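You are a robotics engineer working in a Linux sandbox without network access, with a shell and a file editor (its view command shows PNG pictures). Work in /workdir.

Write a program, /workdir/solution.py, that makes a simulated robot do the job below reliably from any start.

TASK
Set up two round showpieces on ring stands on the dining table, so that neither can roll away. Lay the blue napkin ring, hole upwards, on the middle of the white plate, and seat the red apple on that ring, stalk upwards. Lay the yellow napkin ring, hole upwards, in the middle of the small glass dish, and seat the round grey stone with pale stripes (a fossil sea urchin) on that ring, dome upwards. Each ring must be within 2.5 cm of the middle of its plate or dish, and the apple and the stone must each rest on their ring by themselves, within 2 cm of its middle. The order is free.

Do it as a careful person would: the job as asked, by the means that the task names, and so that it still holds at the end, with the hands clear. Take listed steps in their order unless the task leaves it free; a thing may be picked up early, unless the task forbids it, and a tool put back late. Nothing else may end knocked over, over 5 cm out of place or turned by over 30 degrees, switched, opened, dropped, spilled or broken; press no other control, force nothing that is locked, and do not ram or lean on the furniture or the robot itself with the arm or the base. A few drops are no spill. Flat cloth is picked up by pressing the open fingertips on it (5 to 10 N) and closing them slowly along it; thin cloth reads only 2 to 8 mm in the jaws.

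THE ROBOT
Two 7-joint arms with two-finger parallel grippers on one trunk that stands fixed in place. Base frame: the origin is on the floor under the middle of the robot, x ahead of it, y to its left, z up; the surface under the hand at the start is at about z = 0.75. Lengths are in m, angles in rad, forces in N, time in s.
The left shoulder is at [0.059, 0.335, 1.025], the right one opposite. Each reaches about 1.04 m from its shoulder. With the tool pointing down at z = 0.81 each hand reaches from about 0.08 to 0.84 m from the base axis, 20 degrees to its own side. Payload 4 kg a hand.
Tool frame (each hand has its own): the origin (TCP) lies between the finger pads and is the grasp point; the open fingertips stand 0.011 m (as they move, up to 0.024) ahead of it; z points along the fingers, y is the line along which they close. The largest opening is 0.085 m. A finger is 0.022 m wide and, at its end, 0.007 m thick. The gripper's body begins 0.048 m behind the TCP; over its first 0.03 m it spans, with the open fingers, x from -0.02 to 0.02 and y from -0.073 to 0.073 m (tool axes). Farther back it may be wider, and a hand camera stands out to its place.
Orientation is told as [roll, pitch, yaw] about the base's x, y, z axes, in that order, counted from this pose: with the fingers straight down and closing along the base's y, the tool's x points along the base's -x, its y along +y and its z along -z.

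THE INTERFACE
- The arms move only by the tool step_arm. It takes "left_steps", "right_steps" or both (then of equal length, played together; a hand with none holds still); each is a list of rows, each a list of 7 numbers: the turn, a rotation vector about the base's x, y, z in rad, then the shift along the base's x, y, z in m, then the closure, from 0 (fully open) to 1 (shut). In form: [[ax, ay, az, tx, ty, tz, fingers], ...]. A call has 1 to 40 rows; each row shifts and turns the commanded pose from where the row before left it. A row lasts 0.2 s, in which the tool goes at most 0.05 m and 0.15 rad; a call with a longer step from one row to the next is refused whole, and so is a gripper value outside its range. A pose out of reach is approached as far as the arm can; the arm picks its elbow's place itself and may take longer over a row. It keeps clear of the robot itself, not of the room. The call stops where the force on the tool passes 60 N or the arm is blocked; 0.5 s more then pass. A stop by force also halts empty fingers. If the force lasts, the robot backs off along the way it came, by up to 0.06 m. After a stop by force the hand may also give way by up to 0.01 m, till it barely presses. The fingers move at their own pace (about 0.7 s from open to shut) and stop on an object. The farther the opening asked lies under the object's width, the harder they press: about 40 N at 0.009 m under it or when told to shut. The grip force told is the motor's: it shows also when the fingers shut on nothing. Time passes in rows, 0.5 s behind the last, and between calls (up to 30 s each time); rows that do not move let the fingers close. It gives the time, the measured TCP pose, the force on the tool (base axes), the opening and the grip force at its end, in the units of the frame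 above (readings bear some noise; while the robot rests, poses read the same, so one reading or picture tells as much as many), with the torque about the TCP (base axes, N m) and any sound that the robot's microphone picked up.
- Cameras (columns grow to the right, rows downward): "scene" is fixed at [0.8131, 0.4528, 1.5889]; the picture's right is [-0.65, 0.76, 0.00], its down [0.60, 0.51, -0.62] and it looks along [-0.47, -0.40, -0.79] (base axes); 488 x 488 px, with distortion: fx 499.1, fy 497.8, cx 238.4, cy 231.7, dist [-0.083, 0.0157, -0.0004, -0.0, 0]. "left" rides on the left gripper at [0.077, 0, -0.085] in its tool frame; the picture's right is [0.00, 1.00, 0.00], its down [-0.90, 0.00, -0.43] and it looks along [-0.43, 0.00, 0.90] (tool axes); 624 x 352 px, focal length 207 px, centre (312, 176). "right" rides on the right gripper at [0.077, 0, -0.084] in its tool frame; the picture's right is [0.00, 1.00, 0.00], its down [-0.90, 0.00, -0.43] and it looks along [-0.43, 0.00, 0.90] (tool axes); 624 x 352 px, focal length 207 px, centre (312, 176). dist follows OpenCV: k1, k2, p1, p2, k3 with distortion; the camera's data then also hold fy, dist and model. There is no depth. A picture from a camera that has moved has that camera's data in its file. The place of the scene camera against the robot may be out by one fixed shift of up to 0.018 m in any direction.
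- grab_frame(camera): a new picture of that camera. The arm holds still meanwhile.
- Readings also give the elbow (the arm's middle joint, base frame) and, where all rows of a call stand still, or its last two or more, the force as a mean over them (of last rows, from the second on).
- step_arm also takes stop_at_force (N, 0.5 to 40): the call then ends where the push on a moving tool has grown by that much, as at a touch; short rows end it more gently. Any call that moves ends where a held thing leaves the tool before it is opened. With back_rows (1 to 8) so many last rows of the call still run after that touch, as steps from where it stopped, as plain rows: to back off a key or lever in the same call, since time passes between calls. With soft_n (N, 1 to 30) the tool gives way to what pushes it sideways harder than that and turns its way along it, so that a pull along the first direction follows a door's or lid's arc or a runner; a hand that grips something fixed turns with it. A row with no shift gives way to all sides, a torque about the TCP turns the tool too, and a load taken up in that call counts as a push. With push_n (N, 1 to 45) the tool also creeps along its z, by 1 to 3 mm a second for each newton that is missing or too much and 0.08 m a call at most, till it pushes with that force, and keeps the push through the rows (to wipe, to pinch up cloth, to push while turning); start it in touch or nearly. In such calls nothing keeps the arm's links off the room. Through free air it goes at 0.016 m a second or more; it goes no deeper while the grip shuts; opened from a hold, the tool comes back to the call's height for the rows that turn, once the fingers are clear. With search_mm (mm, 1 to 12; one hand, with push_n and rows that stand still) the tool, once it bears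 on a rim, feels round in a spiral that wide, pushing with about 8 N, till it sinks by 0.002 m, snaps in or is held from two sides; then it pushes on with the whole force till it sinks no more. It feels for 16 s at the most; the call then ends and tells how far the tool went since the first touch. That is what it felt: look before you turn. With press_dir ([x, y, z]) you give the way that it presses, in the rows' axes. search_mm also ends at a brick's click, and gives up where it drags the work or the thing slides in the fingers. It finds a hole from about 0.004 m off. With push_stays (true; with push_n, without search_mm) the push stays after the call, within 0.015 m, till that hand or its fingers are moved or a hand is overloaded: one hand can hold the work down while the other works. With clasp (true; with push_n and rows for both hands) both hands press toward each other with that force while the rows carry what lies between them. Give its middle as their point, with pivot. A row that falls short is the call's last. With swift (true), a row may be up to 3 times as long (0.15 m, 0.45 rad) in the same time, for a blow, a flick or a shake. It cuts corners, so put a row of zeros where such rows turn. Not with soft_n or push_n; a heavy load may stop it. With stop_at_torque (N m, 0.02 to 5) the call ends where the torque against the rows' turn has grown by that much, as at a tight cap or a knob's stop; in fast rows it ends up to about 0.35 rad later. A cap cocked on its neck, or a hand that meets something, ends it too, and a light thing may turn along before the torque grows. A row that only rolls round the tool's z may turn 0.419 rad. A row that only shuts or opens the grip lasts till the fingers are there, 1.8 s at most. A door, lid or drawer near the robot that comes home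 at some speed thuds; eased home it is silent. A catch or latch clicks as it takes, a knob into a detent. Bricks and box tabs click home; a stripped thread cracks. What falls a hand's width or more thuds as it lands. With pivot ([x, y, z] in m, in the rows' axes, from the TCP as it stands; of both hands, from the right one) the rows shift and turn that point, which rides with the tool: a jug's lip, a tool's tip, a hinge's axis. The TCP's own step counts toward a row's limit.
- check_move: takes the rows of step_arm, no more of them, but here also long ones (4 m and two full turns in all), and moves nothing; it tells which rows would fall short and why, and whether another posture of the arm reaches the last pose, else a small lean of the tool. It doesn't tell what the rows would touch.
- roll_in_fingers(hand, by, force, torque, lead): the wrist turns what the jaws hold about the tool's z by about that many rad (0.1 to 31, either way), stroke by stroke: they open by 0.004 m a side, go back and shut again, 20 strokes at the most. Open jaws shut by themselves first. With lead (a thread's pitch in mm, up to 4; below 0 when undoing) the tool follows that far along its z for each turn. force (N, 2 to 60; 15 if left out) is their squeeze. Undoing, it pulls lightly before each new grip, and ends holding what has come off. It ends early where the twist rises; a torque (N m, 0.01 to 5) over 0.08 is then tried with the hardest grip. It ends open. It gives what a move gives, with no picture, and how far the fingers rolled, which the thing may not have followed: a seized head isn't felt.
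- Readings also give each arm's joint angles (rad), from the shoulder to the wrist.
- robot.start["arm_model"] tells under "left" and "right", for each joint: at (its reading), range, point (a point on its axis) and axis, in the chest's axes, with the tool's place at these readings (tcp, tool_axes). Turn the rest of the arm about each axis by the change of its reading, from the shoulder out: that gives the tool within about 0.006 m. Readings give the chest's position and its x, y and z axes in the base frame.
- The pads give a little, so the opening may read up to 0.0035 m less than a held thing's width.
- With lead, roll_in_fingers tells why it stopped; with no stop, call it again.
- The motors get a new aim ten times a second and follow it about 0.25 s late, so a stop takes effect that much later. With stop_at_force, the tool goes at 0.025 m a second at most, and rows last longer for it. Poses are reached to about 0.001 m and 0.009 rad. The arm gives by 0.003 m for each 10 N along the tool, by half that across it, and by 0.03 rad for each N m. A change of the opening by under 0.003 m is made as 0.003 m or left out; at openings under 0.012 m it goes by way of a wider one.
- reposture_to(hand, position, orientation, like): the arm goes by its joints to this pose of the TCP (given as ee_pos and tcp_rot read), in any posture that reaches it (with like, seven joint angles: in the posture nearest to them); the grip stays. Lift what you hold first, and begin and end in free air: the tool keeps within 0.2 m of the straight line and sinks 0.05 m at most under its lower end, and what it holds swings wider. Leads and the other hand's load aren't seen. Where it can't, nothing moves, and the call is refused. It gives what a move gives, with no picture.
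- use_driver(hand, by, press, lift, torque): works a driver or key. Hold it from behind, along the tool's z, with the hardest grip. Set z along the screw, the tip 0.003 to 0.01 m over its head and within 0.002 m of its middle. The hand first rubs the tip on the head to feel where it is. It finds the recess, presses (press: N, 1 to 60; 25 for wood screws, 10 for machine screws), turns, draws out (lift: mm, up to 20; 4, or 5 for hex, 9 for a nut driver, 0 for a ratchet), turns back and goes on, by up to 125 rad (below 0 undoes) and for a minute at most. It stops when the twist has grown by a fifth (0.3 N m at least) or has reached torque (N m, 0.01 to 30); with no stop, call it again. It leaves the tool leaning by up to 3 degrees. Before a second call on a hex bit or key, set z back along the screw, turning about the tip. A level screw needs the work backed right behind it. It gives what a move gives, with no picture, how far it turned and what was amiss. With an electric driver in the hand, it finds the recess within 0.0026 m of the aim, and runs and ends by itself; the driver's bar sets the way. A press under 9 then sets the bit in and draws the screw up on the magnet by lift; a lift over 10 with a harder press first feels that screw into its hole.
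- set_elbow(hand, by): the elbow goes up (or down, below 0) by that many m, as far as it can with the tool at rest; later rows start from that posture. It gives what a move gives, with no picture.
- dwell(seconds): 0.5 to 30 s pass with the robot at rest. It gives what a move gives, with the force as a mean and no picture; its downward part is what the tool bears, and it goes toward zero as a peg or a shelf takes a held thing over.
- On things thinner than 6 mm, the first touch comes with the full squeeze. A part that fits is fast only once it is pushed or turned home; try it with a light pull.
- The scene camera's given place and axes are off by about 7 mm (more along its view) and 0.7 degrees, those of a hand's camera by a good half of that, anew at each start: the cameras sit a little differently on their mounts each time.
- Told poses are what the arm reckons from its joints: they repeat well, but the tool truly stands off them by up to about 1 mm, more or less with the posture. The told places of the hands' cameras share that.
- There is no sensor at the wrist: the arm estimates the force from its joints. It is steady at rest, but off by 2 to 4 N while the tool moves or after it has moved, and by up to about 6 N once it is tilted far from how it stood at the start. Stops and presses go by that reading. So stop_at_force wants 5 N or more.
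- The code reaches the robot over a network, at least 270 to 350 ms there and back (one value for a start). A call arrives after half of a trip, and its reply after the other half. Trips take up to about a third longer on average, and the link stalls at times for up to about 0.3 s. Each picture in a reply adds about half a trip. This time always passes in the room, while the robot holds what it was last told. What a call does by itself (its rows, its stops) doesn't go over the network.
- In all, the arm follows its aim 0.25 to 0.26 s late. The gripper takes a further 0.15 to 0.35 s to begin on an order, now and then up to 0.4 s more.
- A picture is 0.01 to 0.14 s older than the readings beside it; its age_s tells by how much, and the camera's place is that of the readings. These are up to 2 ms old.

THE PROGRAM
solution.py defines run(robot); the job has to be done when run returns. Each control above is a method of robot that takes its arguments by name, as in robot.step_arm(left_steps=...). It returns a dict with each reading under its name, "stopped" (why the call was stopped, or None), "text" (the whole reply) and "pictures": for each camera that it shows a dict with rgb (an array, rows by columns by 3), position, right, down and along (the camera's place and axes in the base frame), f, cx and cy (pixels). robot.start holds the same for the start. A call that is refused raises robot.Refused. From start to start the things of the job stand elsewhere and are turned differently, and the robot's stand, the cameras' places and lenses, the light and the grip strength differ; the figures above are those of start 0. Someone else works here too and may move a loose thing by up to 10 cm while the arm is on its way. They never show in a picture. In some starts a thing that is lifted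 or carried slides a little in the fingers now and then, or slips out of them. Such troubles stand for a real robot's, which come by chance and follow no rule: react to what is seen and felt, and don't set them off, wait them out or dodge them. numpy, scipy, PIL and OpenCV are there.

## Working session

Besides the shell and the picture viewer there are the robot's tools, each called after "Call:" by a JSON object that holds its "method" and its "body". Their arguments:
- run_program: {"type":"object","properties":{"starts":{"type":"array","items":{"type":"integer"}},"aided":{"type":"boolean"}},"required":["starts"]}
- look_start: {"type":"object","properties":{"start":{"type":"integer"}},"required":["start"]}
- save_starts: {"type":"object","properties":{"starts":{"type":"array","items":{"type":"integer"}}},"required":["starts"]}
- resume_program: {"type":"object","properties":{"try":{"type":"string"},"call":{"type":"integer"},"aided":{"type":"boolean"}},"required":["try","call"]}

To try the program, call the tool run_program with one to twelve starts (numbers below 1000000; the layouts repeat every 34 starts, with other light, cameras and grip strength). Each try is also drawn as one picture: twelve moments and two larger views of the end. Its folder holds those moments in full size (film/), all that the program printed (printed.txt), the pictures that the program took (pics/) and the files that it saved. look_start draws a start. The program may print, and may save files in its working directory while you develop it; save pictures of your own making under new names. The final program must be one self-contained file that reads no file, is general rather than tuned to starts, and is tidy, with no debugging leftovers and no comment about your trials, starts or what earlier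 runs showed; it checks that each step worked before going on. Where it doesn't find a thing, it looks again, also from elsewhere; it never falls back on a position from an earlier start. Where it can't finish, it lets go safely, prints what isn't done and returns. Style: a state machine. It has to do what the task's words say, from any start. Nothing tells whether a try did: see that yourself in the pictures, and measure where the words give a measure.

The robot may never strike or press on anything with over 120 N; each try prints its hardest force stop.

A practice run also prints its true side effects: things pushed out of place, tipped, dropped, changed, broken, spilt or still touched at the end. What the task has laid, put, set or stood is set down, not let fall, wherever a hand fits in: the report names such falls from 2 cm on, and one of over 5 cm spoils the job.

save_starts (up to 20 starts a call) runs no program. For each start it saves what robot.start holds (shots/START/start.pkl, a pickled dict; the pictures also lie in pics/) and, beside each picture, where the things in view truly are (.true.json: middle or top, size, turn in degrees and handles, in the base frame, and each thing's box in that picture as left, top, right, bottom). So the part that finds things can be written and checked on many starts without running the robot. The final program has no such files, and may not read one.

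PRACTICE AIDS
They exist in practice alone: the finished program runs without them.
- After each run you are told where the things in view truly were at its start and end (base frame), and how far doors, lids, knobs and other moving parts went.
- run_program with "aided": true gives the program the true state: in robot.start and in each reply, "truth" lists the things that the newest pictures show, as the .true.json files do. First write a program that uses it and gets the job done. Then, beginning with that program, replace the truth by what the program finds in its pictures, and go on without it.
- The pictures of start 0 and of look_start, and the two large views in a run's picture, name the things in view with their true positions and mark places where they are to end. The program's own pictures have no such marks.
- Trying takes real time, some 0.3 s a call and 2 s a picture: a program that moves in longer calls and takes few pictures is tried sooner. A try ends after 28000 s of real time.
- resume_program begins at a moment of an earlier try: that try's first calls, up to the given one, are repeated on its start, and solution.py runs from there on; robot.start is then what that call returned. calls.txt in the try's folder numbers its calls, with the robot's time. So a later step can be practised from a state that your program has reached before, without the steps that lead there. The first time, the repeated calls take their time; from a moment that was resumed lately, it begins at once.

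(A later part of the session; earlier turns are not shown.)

```bash
cd /workdir; cut -c1-330 runs/008_start0/out.txt | head -150
```

```text
SURVEY
     6.1 l n27 [0.5505 0.2784 0.999 ] err [ 0.5 -1.6 -1. ] F [-0.5, 1.4, 0.8] w 0.0851 0.1 
    13.2 r n27 [ 0.5494 -0.2812  0.9996] err [-0.6 -1.2 -0.4] F [-1.1, -1.7, 2.0] w 0.0851 0.2 
  #7 obs 2.1s plate:[0.454 0.041 0.761] s0.83 t0 e[-1  1  0]/0 | dish:[0.638 0.182 0.766] s0.85 t0 e[-2  2  0]/0 | mug:[ 0.548 -0.113  0.8  ] s0.53 t0 | apple:[0.639 0.18  0.786] s0.88 t0 e[-1  0 -1]/0 | stone:[0.669 0.031 0.764] s0.69 t0 e[-1  1  0]/0 | blue:[ 0.449 -0.248  0.763] s0.84 t0 e[-1  2  0]/0 | yellow:[0.537 0.382 0.
CHOOSE
   check: right hand would fall short: row 3, 4, 5, 6, 7, 8, 9, 10, 11, 12, 13, 14, 15, 16, 17, 18, 19, 20, 21, 22, 23, 24 (row 3: joint 6, 7 at its end (1 is at the shoulder); short by 0.011 m and 0.489 rad; a
   check: right hand would fall short: row 3, 4, 5, 6, 7, 8, 9, 10, 11, 12, 13, 14, 15, 16, 17, 18, 19, 20, 21, 22, 23, 24 (row 3: joint 6, 7 at its end (1 is at the shoulder); short by 0.012 m and 0.524 rad; a
   check: right hand would fall short: row 3, 4, 5, 6, 7, 8, 9, 10, 11, 12, 13, 14, 15, 16, 17, 18, 19, 20, 21, 22, 23, 24 (row 3: joint 6, 7 at its end (1 is at the shoulder); short by 0.007 m and 0.297 rad; a
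   check: right hand would fall short: row 3, 4, 5, 6, 7, 8, 9, 10, 11, 12, 13, 14, 15, 16, 17, 18, 19, 20, 21, 22, 23, 24 (row 3: joint 6, 7 at its end (1 is at the shoulder); short by 0.015 m and 0.681 rad; a
   check: right hand would fall short: row 3, 4, 5, 6, 7, 8, 9, 10, 11, 12, 13, 14, 15, 16, 17, 18, 19, 20, 21, 22, 23, 24 (row 3: joint 6, 7 at its end (1 is at the shoulder); short by 0.015 m and 0.681 rad; a
   check: right hand would fall short: row 3, 4, 5, 6, 7, 8, 9, 10, 11, 12, 13, 14, 15, 16, 17, 18, 19, 20, 21, 22, 23, 24 (row 3: joint 6, 7 at its end (1 is at the shoulder); short by 0.007 m and 0.314 rad; a
   check: right hand would fall short: row 3, 4, 5, 6, 7, 8, 9, 10, 11, 12, 13, 14, 15, 16, 17, 18, 19, 20, 21, 22, 23, 24 (row 3: joint 6, 7 at its end (1 is at the shoulder); short by 0.011 m and 0.489 rad; a
   check: right hand would fall short: row 3, 4, 5, 6, 7, 8, 9, 10, 11, 12, 13, 14, 15, 16, 17, 18, 19, 20, 21, 22, 23, 24 (row 3: joint 6, 7 at its end (1 is at the shoulder); short by 0.007 m and 0.297 rad; a
   check: right hand would fall short: row 3, 4, 5, 6, 7, 8, 9, 10, 11, 12, 13, 14, 15, 16, 17, 18, 19, 20, 21, 22, 23, 24 (row 3: joint 6, 7 at its end (1 is at the shoulder); short by 0.015 m and 0.663 rad; a
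   check: right hand would fall short: row 3, 4, 5, 6, 7, 8, 9, 10, 11, 12, 13, 14, 15, 16, 17, 18, 19, 20, 21, 22, 23, 24 (row 3: joint 6, 7 at its end (1 is at the shoulder); short by 0.003 m and 0.14 rad; an
   check: right hand would fall short: row 3, 4, 5, 6, 7, 8, 9, 10, 11, 12, 13, 14, 15, 16, 17, 18, 19, 20, 21, 22, 23, 24 (row 3: joint 6, 7 at its end (1 is at the shoulder); short by 0.019 m and 0.838 rad; a
   check: right hand would fall short: row 3, 4, 5, 6, 7, 8, 9, 10, 11, 12, 13, 14, 15, 16, 17, 18, 19, 20, 21, 22, 23, 24 (row 3: joint 6, 7 at its end (1 is at the shoulder); short by 0.019 m and 0.855 rad; a
  plan blue ring -> plate left pick [-56.  10.] place [-37.  10.]
APPROACH
    26.9 l n19 [ 0.4503 -0.2411  0.8947] err [ 3.1  4.3 -0.3] F [-2.3, 16.5, 1.2] w 0.0632 0.1 
    28.0 l n1 [ 0.4486 -0.2398  0.8952] err [1.4 5.6 0.2] F [-3.1, 19.0, 1.6] w 0.0632 0.0 
PRINT APPROACH: the left hand did not get through
RECOVER
    29.1 l n1 [ 0.4495 -0.2392  0.8959] err [0.9 0.6 0.7] F [-3.4, 19.4, 0.4] w 0.0632 0.0 
  #8 obs 0.2s mug:[ 0.553 -0.107  0.8  ] s0.49 t0 | blue:[ 0.45  -0.248  0.763] s0.86 t0 e[0 2 0]/0 | white:[ 0.6   -0.299  0.763] s0.75 t0 e[0 1 0]/0
CHOOSE
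   check: right hand would fall short: row 1, 2, 3, 4, 5, 6, 7, 8, 9, 10, 11, 12, 13, 14, 15, 16, 17, 18, 19, 20, 21, 22, 23, 24 (row 1: the arm would meet the other arm; short by 0.038 m and 1.518 rad; no clea
   check: right hand would fall short: row 1, 2, 3, 4, 5, 6, 7, 8, 9, 10, 11, 12, 13, 14, 15, 16, 17, 18, 19, 20, 21, 22, 23, 24 (row 1: the arm would meet the other arm; short by 0.038 m and 1.518 rad; no clea
   check: right hand would fall short: row 1, 2, 3, 4, 5, 6, 7, 8, 9, 10, 11, 12, 13, 14, 15, 16, 17, 18, 19, 20, 21, 22, 23, 24 (row 1: the arm would meet the other arm; short by 0.037 m and 1.571 rad; no clea
   check: right hand would fall short: row 1, 2, 3, 4, 5, 6, 7, 8, 9, 10, 11, 12, 13, 14, 15, 16, 17, 18, 19, 20, 21, 22, 23, 24 (row 1: the arm would meet the other arm; short by 0.037 m and 1.466 rad; no clea
   check: right hand would fall short: row 1, 2, 3, 4, 5, 6, 7, 8, 9, 10, 11, 12, 13, 14, 15, 16, 17, 18, 19, 20, 21, 22, 23, 24 (row 1: the arm would meet the other arm; short by 0.037 m and 1.466 rad; no clea
   check: right hand would fall short: row 1, 2, 3, 4, 5, 6, 7, 8, 9, 10, 11, 12, 13, 14, 15, 16, 17, 18, 19, 20, 21, 22, 23, 24 (row 1: the arm would meet the other arm; short by 0.038 m and 1.571 rad; no clea
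   check: right hand would fall short: row 1, 2, 3, 4, 5, 6, 7, 8, 9, 10, 11, 12, 13, 14, 15, 16, 17, 18, 19, 20, 21, 22, 23, 24 (row 1: the arm would meet the other arm; short by 0.037 m and 1.518 rad; no clea
   check: right hand would fall short: row 1, 2, 3, 4, 5, 6, 7, 8, 9, 10, 11, 12, 13, 14, 15, 16, 17, 18, 19, 20, 21, 22, 23, 24 (row 1: the arm would meet the other arm; short by 0.037 m and 1.571 rad; no clea
   check: right hand would fall short: row 1, 2, 3, 4, 5, 6, 7, 8, 9, 10, 11, 12, 13, 14, 15, 16, 17, 18, 19, 20, 21, 22, 23, 24 (row 1: the arm would meet the other arm; short by 0.037 m and 1.466 rad; no clea
   check: right hand would fall short: row 1, 2, 3, 4, 5, 6, 7, 8, 9, 10, 11, 12, 13, 14, 15, 16, 17, 18, 19, 20, 21, 22, 23, 24 (row 1: the arm would meet the other arm; short by 0.037 m and 1.414 rad; no clea
   check: right hand would fall short: row 1, 2, 3, 4, 5, 6, 7, 8, 9, 10, 11, 12, 13, 14, 15, 16, 17, 18, 19, 20, 21, 22, 23, 24 (row 1: the arm would meet the other arm; short by 0.037 m and 1.606 rad; no clea
   check: right hand would fall short: row 1, 2, 3, 4, 5, 6, 7, 8, 9, 10, 11, 12, 13, 14, 15, 16, 17, 18, 19, 20, 21, 22, 23, 24 (row 1: the arm would meet the other arm; short by 0.038 m and 1.606 rad; no clea
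   check: left hand would fall short: row 2, 3, 4, 5, 6 (row 2: the arm would meet the other arm; short by 0.003 m and 0.017 rad; another posture of the arm reaches the last pose)
  plan blue ring -> plate left pick [-56.  15.] place [-37.  15.]
APPROACH
    36.1 l n1 [ 0.4471 -0.2479  0.8918] err [-0.7 -2.7 -3.2] F [-1.1, 16.1, -1.6] w 0.0632 0.0 
    37.1 l n1 [ 0.4473 -0.2458  0.8931] err [-0.5 -0.6 -1.9] F [-0.7, 12.3, -3.4] w 0.0632 0.1 
  #9 obs 0.2s mug:[ 0.552 -0.107  0.8  ] s0.45 t0 | blue:[ 0.45  -0.249  0.763] s0.87 t0 e[0 1 0]/0 | white:[ 0.601 -0.299  0.763] s0.74 t0 e[1 1 0]/0
    39.7 l n5 [ 0.4462 -0.2505  0.8152] err [-1.4 -4.5  3.8] F [0.3, -0.1, 1.0] w 0.0632 0.1 
    40.9 l n1 [ 0.4479 -0.2464  0.8126] err [ 0.3 -0.4  1.2] F [-0.4, -0.6, 0.9] w 0.0632 0.1 
  #10 obs 0.1s blue:[ 0.45  -0.249  0.763] s0.86 t0 e[0 1 0]/0
    43.7 l n7 [ 0.4478 -0.2455  0.7771] err [ 0.2  0.2 -0.8] F [-0.5, 0.3, 1.7] w 0.0632 0.0 
  #11 obs 0.1s blue:[ 0.45  -0.249  0.763] s0.85 t0 e[0 1 0]/0
GRASP
    45.9 l n1 [ 0.4477 -0.2454  0.7771] err [-0.1  0.1  0. ] F [-0.4, 0.3, 1.6] w 0.0448 40.5 
  #12 in hand [ 0.8  0.2 14.8] blue:[ 0.45  -0.249  0.763] s0.85 t0 e[0 1 0]/0
CARRY
    48.4 l n6 [ 0.4471 -0.2446  0.8856] err [-0.6  0.8 -3.5] F [-0.2, 2.2, -5.2] w 0.0448 39.6 
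    52.5 l n16 [0.4157 0.0698 0.8935] err [-0.2 -0.1  4.4] F [-0.3, -1.5, 2.2] w 0.0448 39.9 
    53.5 l n1 [0.4159 0.0698 0.888 ] err [ 0.  -0.1 -1.1] F [-0.6, -0.1, 1.3] w 0.0448 39.1 
  #13 in hand [-0.4 -0.2 15.9] blue:[0.419 0.068 0.872] s0.73 t0 e[-1  2 -2]/0
  #13 obs 0.0s plate:[0.455 0.041 0.761] s0.77 t0 e[0 1 0]/0 | dish:[0.638 0.18  0.766] s0.84 t0 e[-2  0  0]/0 | apple:[0.64  0.181 0.786] s0.84 t0 e[ 0  1 -1]/0
SET_DOWN
    55.6 l n3 [0.4514 0.0435 0.888 ] err [-0.2  0.2  0. ] F [-1.4, 0.2, 0.9] w 0.0448 40.2 
  #14 in hand [-1.1  0.1 17.2] blue:[0.454 0.041 0.871] s0.72 t0 e[-1  1 -3]/0
    58.5 l n7 [0.4521 0.0436 0.7951] err [0.  0.2 0.2] F [-1.0, 0.5, 2.2] w 0.0448 40.0 
    62.8 l n21 [0.452  0.043  0.7826] err [-0.1 -0.4  7.7] F [-0.3, 0.0, 1.8] w 0.0448 39.9 stopped in row 17 (left hand): the force on the tool changed by as much as was asked; the commanded pose now l
  #15 in hand [-3.2 -0.4 19.5] blue:[0.454 0.042 0.763] s0.80 t0 e[-2  2 -5]/0
RELEASE
    64.9 l n1 [0.4521 0.0429 0.7826] err [ 0.1 -0.1  0. ] F [-0.2, 0.1, 1.4] w 0.0628 0.0 
    66.1 l n2 [0.4526 0.0441 0.8026] err [0.5 1.2 0. ] F [-0.2, 0.9, 1.0] w 0.0628 0.0 
    68.0 l n5 [0.4526 0.0432 0.8952] err [ 0.  -0.9  0.2] F [-0.8, 0.1, 0.7] w 0.0628 0.1 
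  #16 obs 0.1s plate:[0.455 0.041 0.761] s0.82 t0 e[0 1 0]/0 | dish:[0.639 0.18  0.766] s0.85 t0 e[-1  0  0]/0 | apple:[0.641 0.181 0.786] s0.76 t0 e[ 1  1 -1]/0 | blue:[0.455 0.042 0.768] s0.82 t0 e[-1  2  0]/0
CHOOSE
  plan apple -> blue ring left pick [21.  5.] place [-37.   5.]
APPROACH
    71.8 l n9 [0.6407 0.1811 0.8946] err [-0.1  0.1 -0.4] F [0.1, 0.2, 0.8] w 0.0851 0.1 
  #17 obs 0.2s dish:[0.64  0.181 0.766] s0.85 t0 e[0 1 0]/0 | apple:[0.639 0.18  0.786] s0.88 t0 e[-1  0 -1]/0 | stone:[0.669 0.03  0.764] s0.77 t0 e[-1  0  0]/0 | yellow:[0.537 0.383 0.763] s0.83 t0 e[-2  2  0]/0
    74.0 l n3 [0.6389 0.1803 0.846 ] err [0.1 0.5 0.1] F [0.3, -0.1, 1.3] w 0.0851 0.0 
  #18 obs 0.0s apple:[0.64  0.181 0.786] s0.87 t0 e[ 0  1 -1]/0
    77.7 l n11 [0.6398 0.1794 0.7935] err [-0.2 -1.4  0.4] F [0.7, 0.0, 1.0] w 0.0851 0.0 
  #19 obs 0.0s apple:[0.64  0.18  0.786] s0.83 t0 e[ 0  0 -1]/0
GRASP
    79.9 l n1 [0.6394 0.1801 0.7943] err [-0.4  0.7  0.8] F [0.0, 0.7, 2.6] w 0.0716 40.5 
  #20 in hand [-0.5  0.4 10.3] apple:[0.64  0.18  0.784] s0.82 t0 e[ 0  0 -3]/0
CARRY
    81.8 l n3 [0.6391 0.1803 0.8426] err [-0.3  0.2 -1.2] F [0.1, -0.3, -1.2] w 0.0716 39.8 
    85.3 l n13 [0.4095 0.0765 0.8449] err [0.4 0.5 1.1] F [0.1, 0.6, -0.8] w 0.0716 39.3 
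  #21 in hand [0.3 0.7 7.8] apple:[0.41  0.075 0.837] s0.75 t0 e[ 0 -1  0]/0
  #21 obs 0.0s blue:[0.456 0.041 0.768] s0.82 t0 e[0 1 0]/0
SET_DOWN
    87.2 l n3 [0.4555 0.0416 0.8439] err [-0.1 -0.2 -1. ] F [0.3, 0.1, -1.8] w 0.0716 40.0 
  #22 in hand [-0.6 -0.1  9. ] apple:[0.456 0.042 0.835] s0.71 t0 e[ 0  1 -2]/0
    88.8 l n1 [0.4558 0.0409 0.8325] err [ 0.1  0.1 -0.1] F [0.0, -0.4, -1.3] w 0.0716 39.5 
    92.7 l n20 [0.4559 0.0401 0.8217] err [ 0.2 -0.7  9.1] F [-0.5, -0.6, -0.9] w 0.0716 39.4 stopped in row 15 (left hand): the force on the tool changed by as much as was asked; the commanded pose now l
  #23 in hand [-1.  -1.1 10.2] apple:[0.456 0.041 0.811] s0.72 t0 e[-1  2 -3]/0
RELEASE
    94.7 l n1 [0.4562 0.04   0.8217] err [ 0.3 -0.1  0. ] F [-0.3, 0.3, 0.6] w 0.0848 0.2 
    96.0 l n2 [0.4558 0.0403 0.8419] err [-0.4  0.3  0.2] F [-0.2, -0.4, 0.9] w 0.0848 0.1 
    97.4 l n3 [0.4559 0.0404 0.8951] err [0.1 0.1 0.1] F [-0.7, 0.4, 0.9] w 0.0848 0.0 
  #24 obs 0.0s plate:[0.455 0.041 0.761] s0.75 t0 e[0 1 0]/0 | apple:[0.457 0.04  0.814] s0.73 t0 e[0 1 0]/0
CHOOSE
  plan yellow ring -> dish left pick [6. 0.] place [-15.   0.]
APPROACH
   102.0 l n12 [0.5382 0.3823 0.8944] err [ 1.2 -0.7 -0.6] F [-0.4, 0.0, 0.2] w 0.0628 0.1 
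  #25 obs 0.1s yellow:[0.539 0.382 0.763] s0.87 t0 e[0 1 0]/0
   104.6 l n5 [0.5375 0.3813 0.809 ] err [-1.3 -0.5 -0.3] F [0.2, -0.4, 0.8] w 0.0628 0.2 
  #26 obs 0.1s yellow:[0.538 0.381 0.763] s0.86 t0 e[-1  0  0]/0
   107.4 l n7 [0.5385 0.3821 0.7781] err [ 0.   0.8 -0.3] F [0.8, -1.0, 0.5] w 0.0628 0.0 
  #27 obs 0.1s yellow:[0.539 0.381 0.763] s0.84 t0 e[0 0 0]/0
GRASP
   109.6 l n1 [0.5386 0.382  0.7786] err [ 0.1 -0.1  0.5] F [0.7, -0.4, 1.9] w 0.0428 35.1 
  #28 in hand [-1.2  0.2 16.8] yellow:[0.537 0.382 0.762] s0.73 t0 e[-2  0 -1]/0
CARRY
   111.7 l n3 [0.5384 0.3816 0.8242] err [-0.2 -0.4  0.3] F [0.2, -0.7, 0.5] w 0.0428 35.2 
   114.6 l n10 [0.5992 0.1922 0.824 ] err [0.5 0.3 0.1] F [-0.7, 0.5, 1.1] w 0.0428 35.3 
  #29 in hand [-1.3 -0.3 16.8] yellow:[0.598 0.193 0.807] s0.81 t0 e[-1  2 -1]/0
  #29 obs 0.0s dish:[0.64  0.181 0.766] s0.85 t0 e[0 1 0]/0
SET_DOWN
   116.6 l n3 [0.6411 0.1804 0.8238] err [-0.  -0.  -0.2] F [-0.4, -0.5, 0.3] w 0.0428 35.1 
  #30 in hand [-0.7  0.  16.8] yellow:[0.64  0.181 0.807] s0.80 t0 e[-1  1 -1]/1
   118.3 l n2 [0.6405 0.1806 0.7939] err [-0.1 -0.3  0. ] F [-0.7, -0.2, 1.1] w 0.0428 35.1 
   122.3 l n21 [0.6408 0.1811 0.7826] err [0.2 0.2 8.7] F [-0.8, -1.5, 1.4] w 0.0428 34.8 stopped in row 16 (left hand): the force on the tool changed by as much as was asked; the commanded pose now l
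  #31 in hand [-2.2 -0.4 18. ] yellow:[0.639 0.182 0.765] s0.81 t0 e[-2  1 -2]/0
RELEASE
   124.5 l n1 [0.6408 0.1811 0.7826] err [0. 0. 0.] F [-0.8, -1.7, 0.7] w 0.0628 0.0 
   125.8 l n2 [0.6401 0.1807 0.8027] err [-0.7 -0.4  0.1] F [0.2, -0.1, 0.7] w 0.0628 0.0 
   127.7 l n5 [0.6401 0.1811 0.8949] err [ 0.   0.4 -0.1] F [0.6, 0.7, 1.5] w 0.0628 0.0 
  #32 obs 0.1s stone:[0.669 0.032 0.764] s0.79 t0 e[-1  2  0]/0 | yellow:[0.641 0.182 0.767] s0.76 t0 e[0 1 0]/0
CHOOSE
  plan stone -> yellow ring left pick [-26.  15.] place [-15.  15.]
APPROACH
   131.0 l n6 [0.6663 0.0328 0.8947] err [-0.2 -0.5 -0.3] F [0.0, -0.5, 0.9] w 0.0589 0.1 
  #33 obs 0.2s mug:[ 0.549 -0.111  0.8  ] s0.64 t0 | stone:[0.67  0.031 0.764] s0.79 t0 e[0 1 0]/0
   133.6 l n5 [0.6676 0.0327 0.8146] err [0.6 0.4 0.6] F [-0.2, -0.2, 1.5] w 0.0589 0.1 
  #34 obs 0.1s stone:[0.67  0.031 0.764] s0.80 t0 e[0 1 0]/0
   136.7 l n8 [0.6675 0.0327 0.7759] err [ 0.   0.4 -0.4] F [-0.2, 0.5, 1.1] w 0.0589 0.1 
  #35 obs 0.1s stone:[0.67  0.031 0.764] s0.76 t0 e[0 1 0]/0
GRASP
   138.8 l n1 [0.6675 0.0326 0.7764] err [ 0.  -0.1  0.5] F [0.2, 0.6, 1.2] w 0.0412 39.8 
  #36 in hand [-0.4  0.3 13.3] stone:[0.67  0.031 0.764] s0.57 t0 e[ 0  0 -1]/0
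CARRY
   140.8 l n3 [0.6672 0.0321 0.8258] err [-0.3 -0.5 -0.7] F [-1.1, -0.8, 0.4] w 0.0412 39.7 
   143.7 l n9 [0.5977 0.1937 0.8272] err [-0.2  0.2  0.7] F [-0.7, 0.9, 1.1] w 0.0412 39.9 
  #37 in hand [-2.  -0.2 14.3] stone:[0.599 0.193 0.813] s0.50 t0 e[-2  1 -1]/1
  #37 obs 0.0s dish:[0.639 0.181 0.766] s0.85 t0 e[-1  1  0]/0 | yellow:[0.64  0.182 0.767] s0.79 t0 e[-1  1  0]/0
SET_DOWN
   145.8 l n3 [0.6382 0.1814 0.828 ] err [ 0.2 -0.6  0.1] F [-0.6, 0.1, 0.5] w 0.0412 40.3 
  #38 in hand [-1.2  0.7 14.5] stone:[0.64  0.18  0.814] s0.44 t1 e[-1 -1  0]/1
   147.4 l n1 [0.6375 0.1834 0.8179] err [0.  0.4 0. ] F [-1.5, 0.6, 0.6] w 0.0412 39.6 
   151.4 l n21 [0.6375 0.1836 0.8067] err [0.  0.6 8.8] F [-0.3, 1.2, 1.7] w 0.0412 40.3 stopped in row 15 (left hand): the force on the tool changed by as much as was asked; the commanded pose now l
  #39 in hand [-2.9 -0.2 15.4] stone:[0.639 0.183 0.791] s0.46 t0 e[-2  1 -3]/0
RELEASE
   153.6 l n1 [0.6376 0.1835 0.8067] err [ 0.1 -0.1  0. ] F [-0.4, 0.1, 1.3] w 0.0589 0.1 
```

```bash
cd /workdir; grep -v "^    *[0-9]" runs/008_start12/out.txt | cut -c1-260 | uniq -c | head -70
```

```text
      1 SURVEY
      1   #7 obs 2.2s plate:[ 0.608 -0.057  0.761] s0.74 t0 e[3 3 0]/0 | dish:[0.786 0.083 0.766] s0.63 t0 e[-4  3  0]/0 | mug:[ 0.703 -0.208  0.8  ] s0.73 t0 | apple:[0.788 0.081 0.786] s0.84 t0 e[-2  1 -1]/0 | stone:[ 0.823 -0.07   0.764] s0.78 t0 e[3 0 0]/0 | blue:
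      1 CHOOSE
      1    check: right hand would fall short: row 3, 4, 5, 6, 7, 8, 9, 10, 11, 12, 13, 14, 15, 16, 17, 18, 19, 20, 21, 22, 23, 24 (row 3: joint 6, 7 at its end (1 is at the shoulder); short by 0.019 m and 0.908 rad; a
      1    check: right hand would fall short: row 3, 4, 5, 6, 7, 8, 9, 10, 11, 12, 13, 14, 15, 16, 17, 18, 19, 20, 21, 22, 23, 24 (row 3: joint 6, 7 at its end (1 is at the shoulder); short by 0.02 m and 0.942 rad; an
      1    check: right hand would fall short: row 3, 4, 5, 6, 7, 8, 9, 10, 11, 12, 13, 14, 15, 16, 17, 18, 19, 20, 21, 22, 23, 24 (row 3: joint 6, 7 at its end (1 is at the shoulder); short by 0.016 m and 0.75 rad; an
      1    check: right hand would fall short: row 3, 4, 5, 6, 7, 8, 9, 10, 11, 12, 13, 14, 15, 16, 17, 18, 19, 20, 21, 22, 23, 24 (row 3: joint 6, 7 at its end (1 is at the shoulder); short by 0.021 m and 1.065 rad; a
      1    check: right hand would fall short: row 3, 4, 5, 6, 7, 8, 9, 10, 11, 12, 13, 14, 15, 16, 17, 18, 19, 20, 21, 22, 23, 24 (row 3: joint 6, 7 at its end (1 is at the shoulder); short by 0.022 m and 1.117 rad; a
      1    check: right hand would fall short: row 3, 4, 5, 6, 7, 8, 9, 10, 11, 12, 13, 14, 15, 16, 17, 18, 19, 20, 21, 22, 23, 24 (row 3: joint 6, 7 at its end (1 is at the shoulder); short by 0.017 m and 0.803 rad; a
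      1    check: right hand would fall short: row 3, 4, 5, 6, 7, 8, 9, 10, 11, 12, 13, 14, 15, 16, 17, 18, 19, 20, 21, 22, 23, 24 (row 3: joint 6, 7 at its end (1 is at the shoulder); short by 0.018 m and 0.855 rad; a
      1    check: right hand would fall short: row 3, 4, 5, 6, 7, 8, 9, 10, 11, 12, 13, 14, 15, 16, 17, 18, 19, 20, 21, 22, 23, 24 (row 3: joint 6, 7 at its end (1 is at the shoulder); short by 0.015 m and 0.698 rad; a
      1    check: right hand would fall short: row 3, 4, 5, 6, 7, 8, 9, 10, 11, 12, 13, 14, 15, 16, 17, 18, 19, 20, 21, 22, 23, 24 (row 3: joint 6, 7 at its end (1 is at the shoulder); short by 0.021 m and 1.047 rad; a
      1    check: right hand would fall short: row 3, 4, 5, 6, 7, 8, 9, 10, 11, 12, 13, 14, 15, 16, 17, 18, 19, 20, 21, 22, 23, 24 (row 3: joint 6, 7 at its end (1 is at the shoulder); short by 0.024 m and 1.239 rad; a
      1    check: right hand would fall short: row 3, 4, 5, 6, 7, 8, 9, 10, 11, 12, 13, 14, 15, 16, 17, 18, 19, 20, 21, 22, 23, 24 (row 3: joint 6, 7 at its end (1 is at the shoulder); short by 0.013 m and 0.576 rad; a
      1    check: right hand would fall short: row 3, 4, 5, 6, 7, 8, 9, 10, 11, 12, 13, 14, 15, 16, 17, 18, 19, 20, 21, 22, 23, 24 (row 3: joint 6, 7 at its end (1 is at the shoulder); short by 0.013 m and 0.611 rad; a
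      1    check: left hand would fall short: row 4, 5, 6, 7, 8, 9, 10, 11, 12, 13 (row 4: the arm would meet the other arm; short by 0.09 m and 0.14 rad; another posture of the arm reaches the last pose)
      1    check: left hand would fall short: row 4, 5, 6, 7, 8, 9, 10, 11, 12, 13, 14 (row 4: the arm would meet the other arm; short by 0.09 m and 0.14 rad; another posture of the arm reaches the last pose)
      1    check: left hand would fall short: row 4, 5, 6, 7, 8, 9, 10, 11, 12, 13, 14 (row 4: the arm would meet the other arm; short by 0.1 m and 0.105 rad; another posture of the arm reaches the last pose)
      1    check: left hand would fall short: row 4, 5, 6, 7, 8, 9, 10, 11, 12, 13, 14, 15 (row 4: the arm would meet the other arm; short by 0.1 m and 0.105 rad; another posture of the arm reaches the last pose)
      1    check: left hand would fall short: row 4, 5, 6, 7, 8, 9, 10, 11, 12, 13 (row 4: the arm would meet the other arm; short by 0.081 m and 0.122 rad; another posture of the arm reaches the last pose)
      1    check: left hand would fall short: row 4, 5, 6, 7, 8, 9, 10, 11, 12, 13 (row 4: the arm would meet the other arm; short by 0.094 m and 0.105 rad; another posture of the arm reaches the last pose)
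      1    check: left hand would fall short: row 4, 5, 6, 7, 8, 9, 10, 11, 12, 13 (row 4: the arm would meet the other arm; short by 0.081 m and 0.122 rad; another posture of the arm reaches the last pose)
      1    check: left hand would fall short: row 4, 5, 6, 7, 8, 9, 10, 11, 12, 13, 14 (row 4: the arm would meet the other arm; short by 0.098 m and 0.087 rad; another posture of the arm reaches the last pose)
      1    check: left hand would fall short: row 4, 5, 6, 7, 8, 9, 10, 11, 12, 13 (row 4: the arm would meet the other arm; short by 0.094 m and 0.105 rad; another posture of the arm reaches the last pose)
      1    check: left hand would fall short: row 4, 5, 6, 7, 8, 9, 10, 11, 12, 13 (row 4: the arm would meet the other arm; short by 0.09 m and 0.14 rad; another posture of the arm reaches the last pose)
      1    check: left hand would fall short: row 4, 5, 6, 7, 8, 9, 10, 11, 12, 13, 14 (row 4: the arm would meet the other arm; short by 0.098 m and 0.087 rad; another posture of the arm reaches the last pose)
      1    check: left hand would fall short: row 4, 5, 6, 7, 8, 9, 10, 11, 12, 13, 14 (row 4: the arm would meet the other arm; short by 0.09 m and 0.14 rad; another posture of the arm reaches the last pose)
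      1    check: right hand would fall short: row 3, 4, 5, 6, 7, 8, 9, 10, 11, 12, 13, 14, 15, 16, 17, 18, 19, 20, 21, 22, 23, 24 (row 3: joint 6, 7 at its end (1 is at the shoulder); short by 0.019 m and 0.908 rad; a
      1    check: right hand would fall short: row 3, 4, 5, 6, 7, 8, 9, 10, 11, 12, 13, 14, 15, 16, 17, 18, 19, 20, 21, 22, 23, 24 (row 3: joint 6, 7 at its end (1 is at the shoulder); short by 0.02 m and 0.942 rad; an
      1    check: right hand would fall short: row 3, 4, 5, 6, 7, 8, 9, 10, 11, 12, 13, 14, 15, 16, 17, 18, 19, 20, 21, 22, 23, 24 (row 3: joint 6, 7 at its end (1 is at the shoulder); short by 0.021 m and 1.065 rad; a
      1    check: right hand would fall short: row 3, 4, 5, 6, 7, 8, 9, 10, 11, 12, 13, 14, 15, 16, 17, 18, 19, 20, 21, 22, 23, 24 (row 3: joint 6, 7 at its end (1 is at the shoulder); short by 0.016 m and 0.75 rad; an
      1    check: right hand would fall short: row 3, 4, 5, 6, 7, 8, 9, 10, 11, 12, 13, 14, 15, 16, 17, 18, 19, 20, 21, 22, 23, 24 (row 3: joint 6, 7 at its end (1 is at the shoulder); short by 0.017 m and 0.803 rad; a
      1    check: right hand would fall short: row 3, 4, 5, 6, 7, 8, 9, 10, 11, 12, 13, 14, 15, 16, 17, 18, 19, 20, 21, 22, 23, 24 (row 3: joint 6, 7 at its end (1 is at the shoulder); short by 0.022 m and 1.117 rad; a
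      1    check: right hand would fall short: row 3, 4, 5, 6, 7, 8, 9, 10, 11, 12, 13, 14, 15, 16, 17, 18, 19, 20, 21, 22, 23, 24 (row 3: joint 6, 7 at its end (1 is at the shoulder); short by 0.018 m and 0.855 rad; a
      1    check: right hand would fall short: row 3, 4, 5, 6, 7, 8, 9, 10, 11, 12, 13, 14, 15, 16, 17, 18, 19, 20, 21, 22, 23, 24 (row 3: joint 6, 7 at its end (1 is at the shoulder); short by 0.021 m and 0.995 rad; a
      1    check: right hand would fall short: row 3, 4, 5, 6, 7, 8, 9, 10, 11, 12, 13, 14, 15, 16, 17, 18, 19, 20, 21, 22, 23, 24 (row 3: joint 6, 7 at its end (1 is at the shoulder); short by 0.015 m and 0.698 rad; a
      1    check: right hand would fall short: row 3, 4, 5, 6, 7, 8, 9, 10, 11, 12, 13, 14, 15, 16, 17, 18, 19, 20, 21, 22, 23, 24 (row 3: joint 6, 7 at its end (1 is at the shoulder); short by 0.021 m and 1.047 rad; a
      1    check: right hand would fall short: row 3, 4, 5, 6, 7, 8, 9, 10, 11, 12, 13, 14, 15, 16, 17, 18, 19, 20, 21, 22, 23, 24 (row 3: joint 6, 7 at its end (1 is at the shoulder); short by 0.018 m and 0.838 rad; a
      1    check: right hand would fall short: row 3, 4, 5, 6, 7, 8, 9, 10, 11, 12, 13, 14, 15, 16, 17, 18, 19, 20, 21, 22, 23, 24 (row 3: joint 6, 7 at its end (1 is at the shoulder); short by 0.023 m and 1.169 rad; a
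      1    check: right hand would fall short: row 3, 4, 5, 6, 7, 8, 9, 10, 11, 12, 13, 14, 15, 16, 17, 18, 19, 20, 21, 22, 23, 24 (row 3: joint 6, 7 at its end (1 is at the shoulder); short by 0.019 m and 0.908 rad; a
      1    check: right hand would fall short: row 3, 4, 5, 6, 7, 8, 9, 10, 11, 12, 13, 14, 15, 16, 17, 18, 19, 20, 21, 22, 23, 24 (row 3: joint 6, 7 at its end (1 is at the shoulder); short by 0.02 m and 0.942 rad; an
      1    check: right hand would fall short: row 3, 4, 5, 6, 7, 8, 9, 10, 11, 12, 13, 14, 15, 16, 17, 18, 19, 20, 21, 22, 23, 24 (row 3: joint 6, 7 at its end (1 is at the shoulder); short by 0.021 m and 1.065 rad; a
      1    check: right hand would fall short: row 3, 4, 5, 6, 7, 8, 9, 10, 11, 12, 13, 14, 15, 16, 17, 18, 19, 20, 21, 22, 23, 24 (row 3: joint 6, 7 at its end (1 is at the shoulder); short by 0.016 m and 0.75 rad; an
      1    check: right hand would fall short: row 3, 4, 5, 6, 7, 8, 9, 10, 11, 12, 13, 14, 15, 16, 17, 18, 19, 20, 21, 22, 23, 24 (row 3: joint 6, 7 at its end (1 is at the shoulder); short by 0.022 m and 1.117 rad; a
      1    check: right hand would fall short: row 3, 4, 5, 6, 7, 8, 9, 10, 11, 12, 13, 14, 15, 16, 17, 18, 19, 20, 21, 22, 23, 24 (row 3: joint 6, 7 at its end (1 is at the shoulder); short by 0.017 m and 0.803 rad; a
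      1    check: right hand would fall short: row 3, 4, 5, 6, 7, 8, 9, 10, 11, 12, 13, 14, 15, 16, 17, 18, 19, 20, 21, 22, 23, 24 (row 3: joint 6, 7 at its end (1 is at the shoulder); short by 0.019 m and 0.908 rad; a
      1    check: right hand would fall short: row 3, 4, 5, 6, 7, 8, 9, 10, 11, 12, 13, 14, 15, 16, 17, 18, 19, 20, 21, 22, 23, 24 (row 3: joint 6, 7 at its end (1 is at the shoulder); short by 0.02 m and 0.942 rad; an
      1    check: right hand would fall short: row 3, 4, 5, 6, 7, 8, 9, 10, 11, 12, 13, 14, 15, 16, 17, 18, 19, 20, 21, 22, 23, 24 (row 3: joint 6, 7 at its end (1 is at the shoulder); short by 0.018 m and 0.855 rad; a
      1    check: right hand would fall short: row 3, 4, 5, 6, 7, 8, 9, 10, 11, 12, 13, 14, 15, 16, 17, 18, 19, 20, 21, 22, 23, 24 (row 3: joint 6, 7 at its end (1 is at the shoulder); short by 0.016 m and 0.75 rad; an
      1    check: right hand would fall short: row 3, 4, 5, 6, 7, 8, 9, 10, 11, 12, 13, 14, 15, 16, 17, 18, 19, 20, 21, 22, 23, 24 (row 3: joint 6, 7 at its end (1 is at the shoulder); short by 0.021 m and 1.065 rad; a
      1    check: right hand would fall short: row 3, 4, 5, 6, 7, 8, 9, 10, 11, 12, 13, 14, 15, 16, 17, 18, 19, 20, 21, 22, 23, 24 (row 3: joint 6, 7 at its end (1 is at the shoulder); short by 0.022 m and 1.117 rad; a
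      1    check: right hand would fall short: row 3, 4, 5, 6, 7, 8, 9, 10, 11, 12, 13, 14, 15, 16, 17, 18, 19, 20, 21, 22, 23, 24 (row 3: joint 6, 7 at its end (1 is at the shoulder); short by 0.017 m and 0.803 rad; a
      1    check: right hand would fall short: row 3, 4, 5, 6, 7, 8, 9, 10, 11, 12, 13, 14, 15, 16, 17, 18, 19, 20, 21, 22, 23, 24 (row 3: joint 6, 7 at its end (1 is at the shoulder); short by 0.021 m and 0.995 rad; a
      1    check: right hand would fall short: row 3, 4, 5, 6, 7, 8, 9, 10, 11, 12, 13, 14, 15, 16, 17, 18, 19, 20, 21, 22, 23, 24 (row 3: joint 6, 7 at its end (1 is at the shoulder); short by 0.015 m and 0.698 rad; a
      1    check: right hand would fall short: row 3, 4, 5, 6, 7, 8, 9, 10, 11, 12, 13, 14, 15, 16, 17, 18, 19, 20, 21, 22, 23, 24 (row 3: joint 6, 7 at its end (1 is at the shoulder); short by 0.021 m and 1.047 rad; a
      1    check: right hand would fall short: row 3, 4, 5, 6, 7, 8, 9, 10, 11, 12, 13, 14, 15, 16, 17, 18, 19, 20, 21, 22, 23, 24 (row 3: joint 6, 7 at its end (1 is at the shoulder); short by 0.018 m and 0.855 rad; a
      1    check: right hand would fall short: row 3, 4, 5, 6, 7, 8, 9, 10, 11, 12, 13, 14, 15, 16, 17, 18, 19, 20, 21, 22, 23, 24 (row 3: joint 6, 7 at its end (1 is at the shoulder); short by 0.023 m and 1.169 rad; a
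      1   plan apple -> [0.66 0.14 0.75] left pick [-19.  15.] place [-18.  15.]
      1 APPROACH
      1   #8 obs 0.0s plate:[ 0.604 -0.06   0.761] s0.81 t0 e[-1  0  0]/0 | dish:[0.789 0.081 0.766] s0.78 t0 e[-1  1  0]/0 | apple:[0.79  0.081 0.786] s0.82 t0 e[ 0  1 -1]/0 | stone:[ 0.819 -0.07   0.764] s0.73 t0 e[-1  0  0]/0
      1   #9 obs 0.0s apple:[0.79  0.08  0.786] s0.82 t0 e[ 0  0 -1]/0
      1   #10 obs 0.0s apple:[0.791 0.08  0.786] s0.80 t0 e[ 1  0 -1]/0
      1 GRASP
      1   #11 in hand [-1.7 -0.5  9.1] apple:[0.79  0.081 0.785] s0.78 t0 e[ 0  0 -2]/0
      1 CARRY
      1   #12 in hand [-1.4 -1.1  9.2] apple:[0.661 0.14  0.828] s0.76 t1 e[ 0  1 -1]/1
      1   #12 obs 0.0s 
      1 SET_DOWN
      1   #13 in hand [-0.1 -0.1  8.2] apple:[0.661 0.138 0.829] s0.76 t0 e[ 1 -1  0]/0
      1   #14 in hand [-0.1 -0.1  8.2] apple:[0.661 0.14  0.783] s0.76 t0 e[ 2 -1  0]/0
```

```bash
cd /workdir && wc -l src/* dev/* && cat src/p3_hand.py
```

```text
     344 src/p1_vision.py
     155 src/p2_world.py
     184 src/p3_hand.py
     103 src/p4_plan.py
     303 src/p5_job.py
     128 dev/aided.py
      28 dev/calib_truth.py
      36 dev/cols.py
      24 dev/data.py
     154 dev/drops.py
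      19 dev/fing.py
      20 dev/fing2.py
      37 dev/fing3.py
   12166 dev/glob.pkl
      50 dev/lib.py
   12486 dev/m1.png
   13726 dev/m2.png
    8254 dev/m3.png
       6 dev/mk.py
      10 dev/mont.py
      35 dev/prof.py
       9 dev/showlog.py
      11 dev/t_a.py
      19 dev/t_a2.py
      17 dev/t_bias.py
      11 dev/t_c.py
      19 dev/t_glob.py
      16 dev/t_glob2.py
      12 dev/t_mask.py
      22 dev/t_o.py
      16 dev/t_plan.py
      14 dev/t_s.py
      27 dev/t_s2.py
      15 dev/t_world.py
      59 dev/tail.py
      14 dev/true_corr.pkl
      56 dev/v0.py
   48605 total


# ---------------------------------------------------------------- the hands

OPEN = 0.085
TRAVEL = 0.895      # height of the TCP at which an empty hand clears all that stands on the table
WRIST = 0.31        # from the TCP back to the wrist
WRIST_RANGE = (0.275, 0.713)    # from the shoulder
MIRROR = np.array([1, -1, 1])
# Edges of an open finger that its own camera sees, in the tool frame.
FINGER_EDGES = mm(((11, 50, -25), (11, 50, 7)), ((11, 44.1, -25), (11, 44.1, 7)),
                  ((11, 45, -27), (11, 49, -27)), ((11, 45, 8.5), (11, 49, 8.5)),
                  ((-11, 43, -22), (-11, 43, 6)), ((-9, 43, 10), (9, 43, 10)),
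                  ((11, 36.7, -41), (11, 26.7, -53)), ((11, 7, -49.5), (11, 14, -49.5)))
# The gripper's body, its camera and the wrist, in the tool frame.
HOUSING = np.vstack([lathe(mm((42, -80), (42, -115), (46, -150), (47, -200), (47, -250)), UP, 12),
                     lattice(mm(-60), mm(-20, 20), mm(-85, -130)),
                     lattice(mm(70, 92, 115), mm(-25, 25), mm(-85, -135)),
                     lattice(mm(60, 100), mm(-47, 47), mm(-145, -185))])


class Trouble(Exception):
    """A step did not work out."""


@dataclass(frozen=True, eq=False)
class Pose:
    """Fingers down and leaning towards the heading, with the camera on that side."""
    position: np.ndarray
    heading: float
    lean: float

    @property
    def axes(self):
        ahead, lean = level(self.heading), np.asarray(self.lean)[..., None]
        x = np.cos(lean) * ahead + np.sin(lean) * UP
        z = np.sin(lean) * ahead - np.cos(lean) * UP
        return np.stack([x, np.cross(z, x), z], -1)

    def carried(self, points):
        """Points of the tool frame in the base frame."""
        return self.position[..., None, :] + points @ np.swapaxes(self.axes, -1, -2)

    def shifted(self, shift):
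        return replace(self, position=self.position + shift)

    def at_height(self, z):
        return self.shifted((z - self.position[2]) * UP)

    def way_to(self, other, count):
        return [Pose(*(a + (b - a) * share for a, b in zip(vars(self).values(), vars(other).values())))
                for share in np.linspace(0, 1, count + 1)[1:]]


def fingertip(width):
    """How far the fingertips stand ahead of the TCP at an opening."""
    return np.interp(width, mm(16, 42.5, 60, 77, 85), mm(24.1, 22.2, 19.1, 14.3, 11))


def finger_parts(width):
    """Convex point sets of the pads, their links and the palm, in the tool frame."""
    inner, tip = width / 2, fingertip(width)
    pad = lattice(mm(-11, 0, 11), inner + mm(0, 7.5), tip + mm(0, -19, -38))
    knuckle = lattice(mm(-12, 12), inner + mm(2, 18), tip + mm(-38, -48))
    root = lattice(mm(-18, 18), [0.018, inner + 0.031], mm(-62, -75))
    palm = lattice(mm(-12, 12), mm(-30, 0, 30), mm(-49, -70))
    link = np.vstack([knuckle, root])
    return [pad, pad * MIRROR, link, link * MIRROR, palm]


def hand_points(width):
    return np.vstack([*finger_parts(width), HOUSING])


def camera_shift(views):
    """How far a hand's camera sits off its told place, from views of its open fingers."""
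    edges = np.concatenate([FINGER_EDGES, FINGER_EDGES * MIRROR])
    lines = [np.linspace(a, b, max(4, int(np.linalg.norm(b - a) / 0.003))) for a, b in edges]
    points = np.vstack(lines)
    tangents = np.vstack([np.gradient(line, axis=0) for line in lines])
    shift, span = np.zeros(3), mm(12, 12, 20)
    for count in (21, 9, 9):
        shifts = shift + lattice(*[np.linspace(-1, 1, count)] * 3) * span
        score = 0
        for view in views:
            along = unit(view.project(points + tangents) - view.project(points))
            pixels = view.project(points - (shifts @ view.axes.T)[:, None])
            score = score + view.edge(pixels, along[:, ::-1] * [1, -1]).mean(1)
        shift, span = shifts[np.argmax(score)], span * 3 / (count - 1)
    return views[0].axes @ shift


class Hand:
    """One arm with its gripper and its camera."""

    def __init__(self, robot, name):
        self.robot, self.name = robot, name
        model = robot.start["arm_model"][name]
        self.shoulder = np.add(robot.start["chest position"], model["point"][1])
        self.side = np.sign(self.shoulder[1])
        self.home = Pose(np.array([0.55, 0.28 * self.side, 1.0]), 0.0, np.radians(25))
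        self.opening = OPEN
        self.gripping = False
        # The hand starts half a turn from heading 0, on the side that its last joint stands on.
        self.pose = Pose(None, np.pi * np.sign(model["at"][6] * model["axis"][6][2]), 0.0)
        self.read(robot.start)
        picture = robot.start["pictures"][name]
        self.camera_place = self.axes.T @ (picture["position"] - self.pose.position)
        self.camera_axes = self.axes.T @ View.told_axes(picture)

    def read(self, reply):
        turn = Rotation.from_euler("xyz", reply[f"{self.name}_tcp_rot"])
        self.axes = turn.as_matrix() @ np.diag([-1, 1, -1])
        heading = np.arctan2(self.axes[0, 1], -self.axes[1, 1])
        heading += 2 * np.pi * np.round((self.pose.heading - heading) / (2 * np.pi))
        self.pose = Pose(np.array(reply[f"{self.name}_ee_pos"]), heading, np.arcsin(self.axes[2, 0]))
        self.width = reply[f"{self.name}_gripper_width"]
        self.squeeze = reply[f"{self.name}_gripper_force"]

    def picture(self):
        return self.robot.grab_frame(camera=self.name)["pictures"][self.name]

    def calibrate(self):
        pictures = self.robot.start["pictures"][self.name], self.picture()
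        self.camera_place += camera_shift([View(p, self.camera_place, self.camera_axes) for p in pictures])

    def view(self):
        position = self.pose.position
        view = View(self.picture(), position + self.axes @ self.camera_place, self.axes @ self.camera_axes)
        view.clear = view.without(position + part @ self.axes.T for part in finger_parts(self.width))
        return view

    def rows(self, poses):
        """Rows that lead from where the hand stands through these poses."""
        closure = float(np.clip(1 - self.opening / OPEN, 0, 1))
        rows, position, axes = [], self.pose.position, self.axes
        for pose in poses:
            turn = Rotation.from_matrix(pose.axes @ axes.T).as_rotvec()
            rows.append([*turn.tolist(), *(pose.position - position).tolist(), closure])
            position, axes = pose.position, pose.axes
        return rows

    def can_pass(self, *poses):
        way = [step for a, b in zip((self.pose, *poses), poses) for step in a.way_to(b, 4)]
        return "would fall short" not in self.robot.check_move(**{f"{self.name}_steps": self.rows(way)})["text"]

    def step(self, poses, **options):
        """Run through the poses in one call; tell whether it was stopped."""
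        reply = self.robot.step_arm(**{f"{self.name}_steps": self.rows(poses)}, **options)
        self.read(reply)
        if self.gripping and self.squeeze < 5:
            self.gripping = False
            raise Trouble("nothing is left between the fingers")
        return reply["stopped"] is not None

    def reach(self, target, stride, **options):
        """Go straight to a pose; tell whether it was stopped on the way."""
        turn = np.hypot(target.heading - self.pose.heading, target.lean - self.pose.lean)
        count = int(max(np.linalg.norm(target.position - self.pose.position) / stride, turn / 0.12)) + 1
        way = self.pose.way_to(target, count)
        return any(self.step(way[first:first + 40], **options) for first in range(0, count, 40))

    def move(self, target, stride=0.03, **options):
        for _ in range(2):
            stopped = self.reach(target, stride, **options)
            if np.linalg.norm(target.position - self.pose.position) < 0.004:
                return
            if stopped:
                break
        raise Trouble(f"the {self.name} hand did not get through")

    def rise(self, height=TRAVEL):
        if self.pose.position[2] < height - 0.004:
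            self.move(self.pose.at_height(height), 0.02)

    def park(self):
        if np.linalg.norm(self.pose.position - self.home.position) > 0.01:
            self.rise()
            self.opening = OPEN
            self.move(self.home)

    def set_fingers(self, opening):
        self.opening, self.gripping = opening, False
        self.step([self.pose])
```

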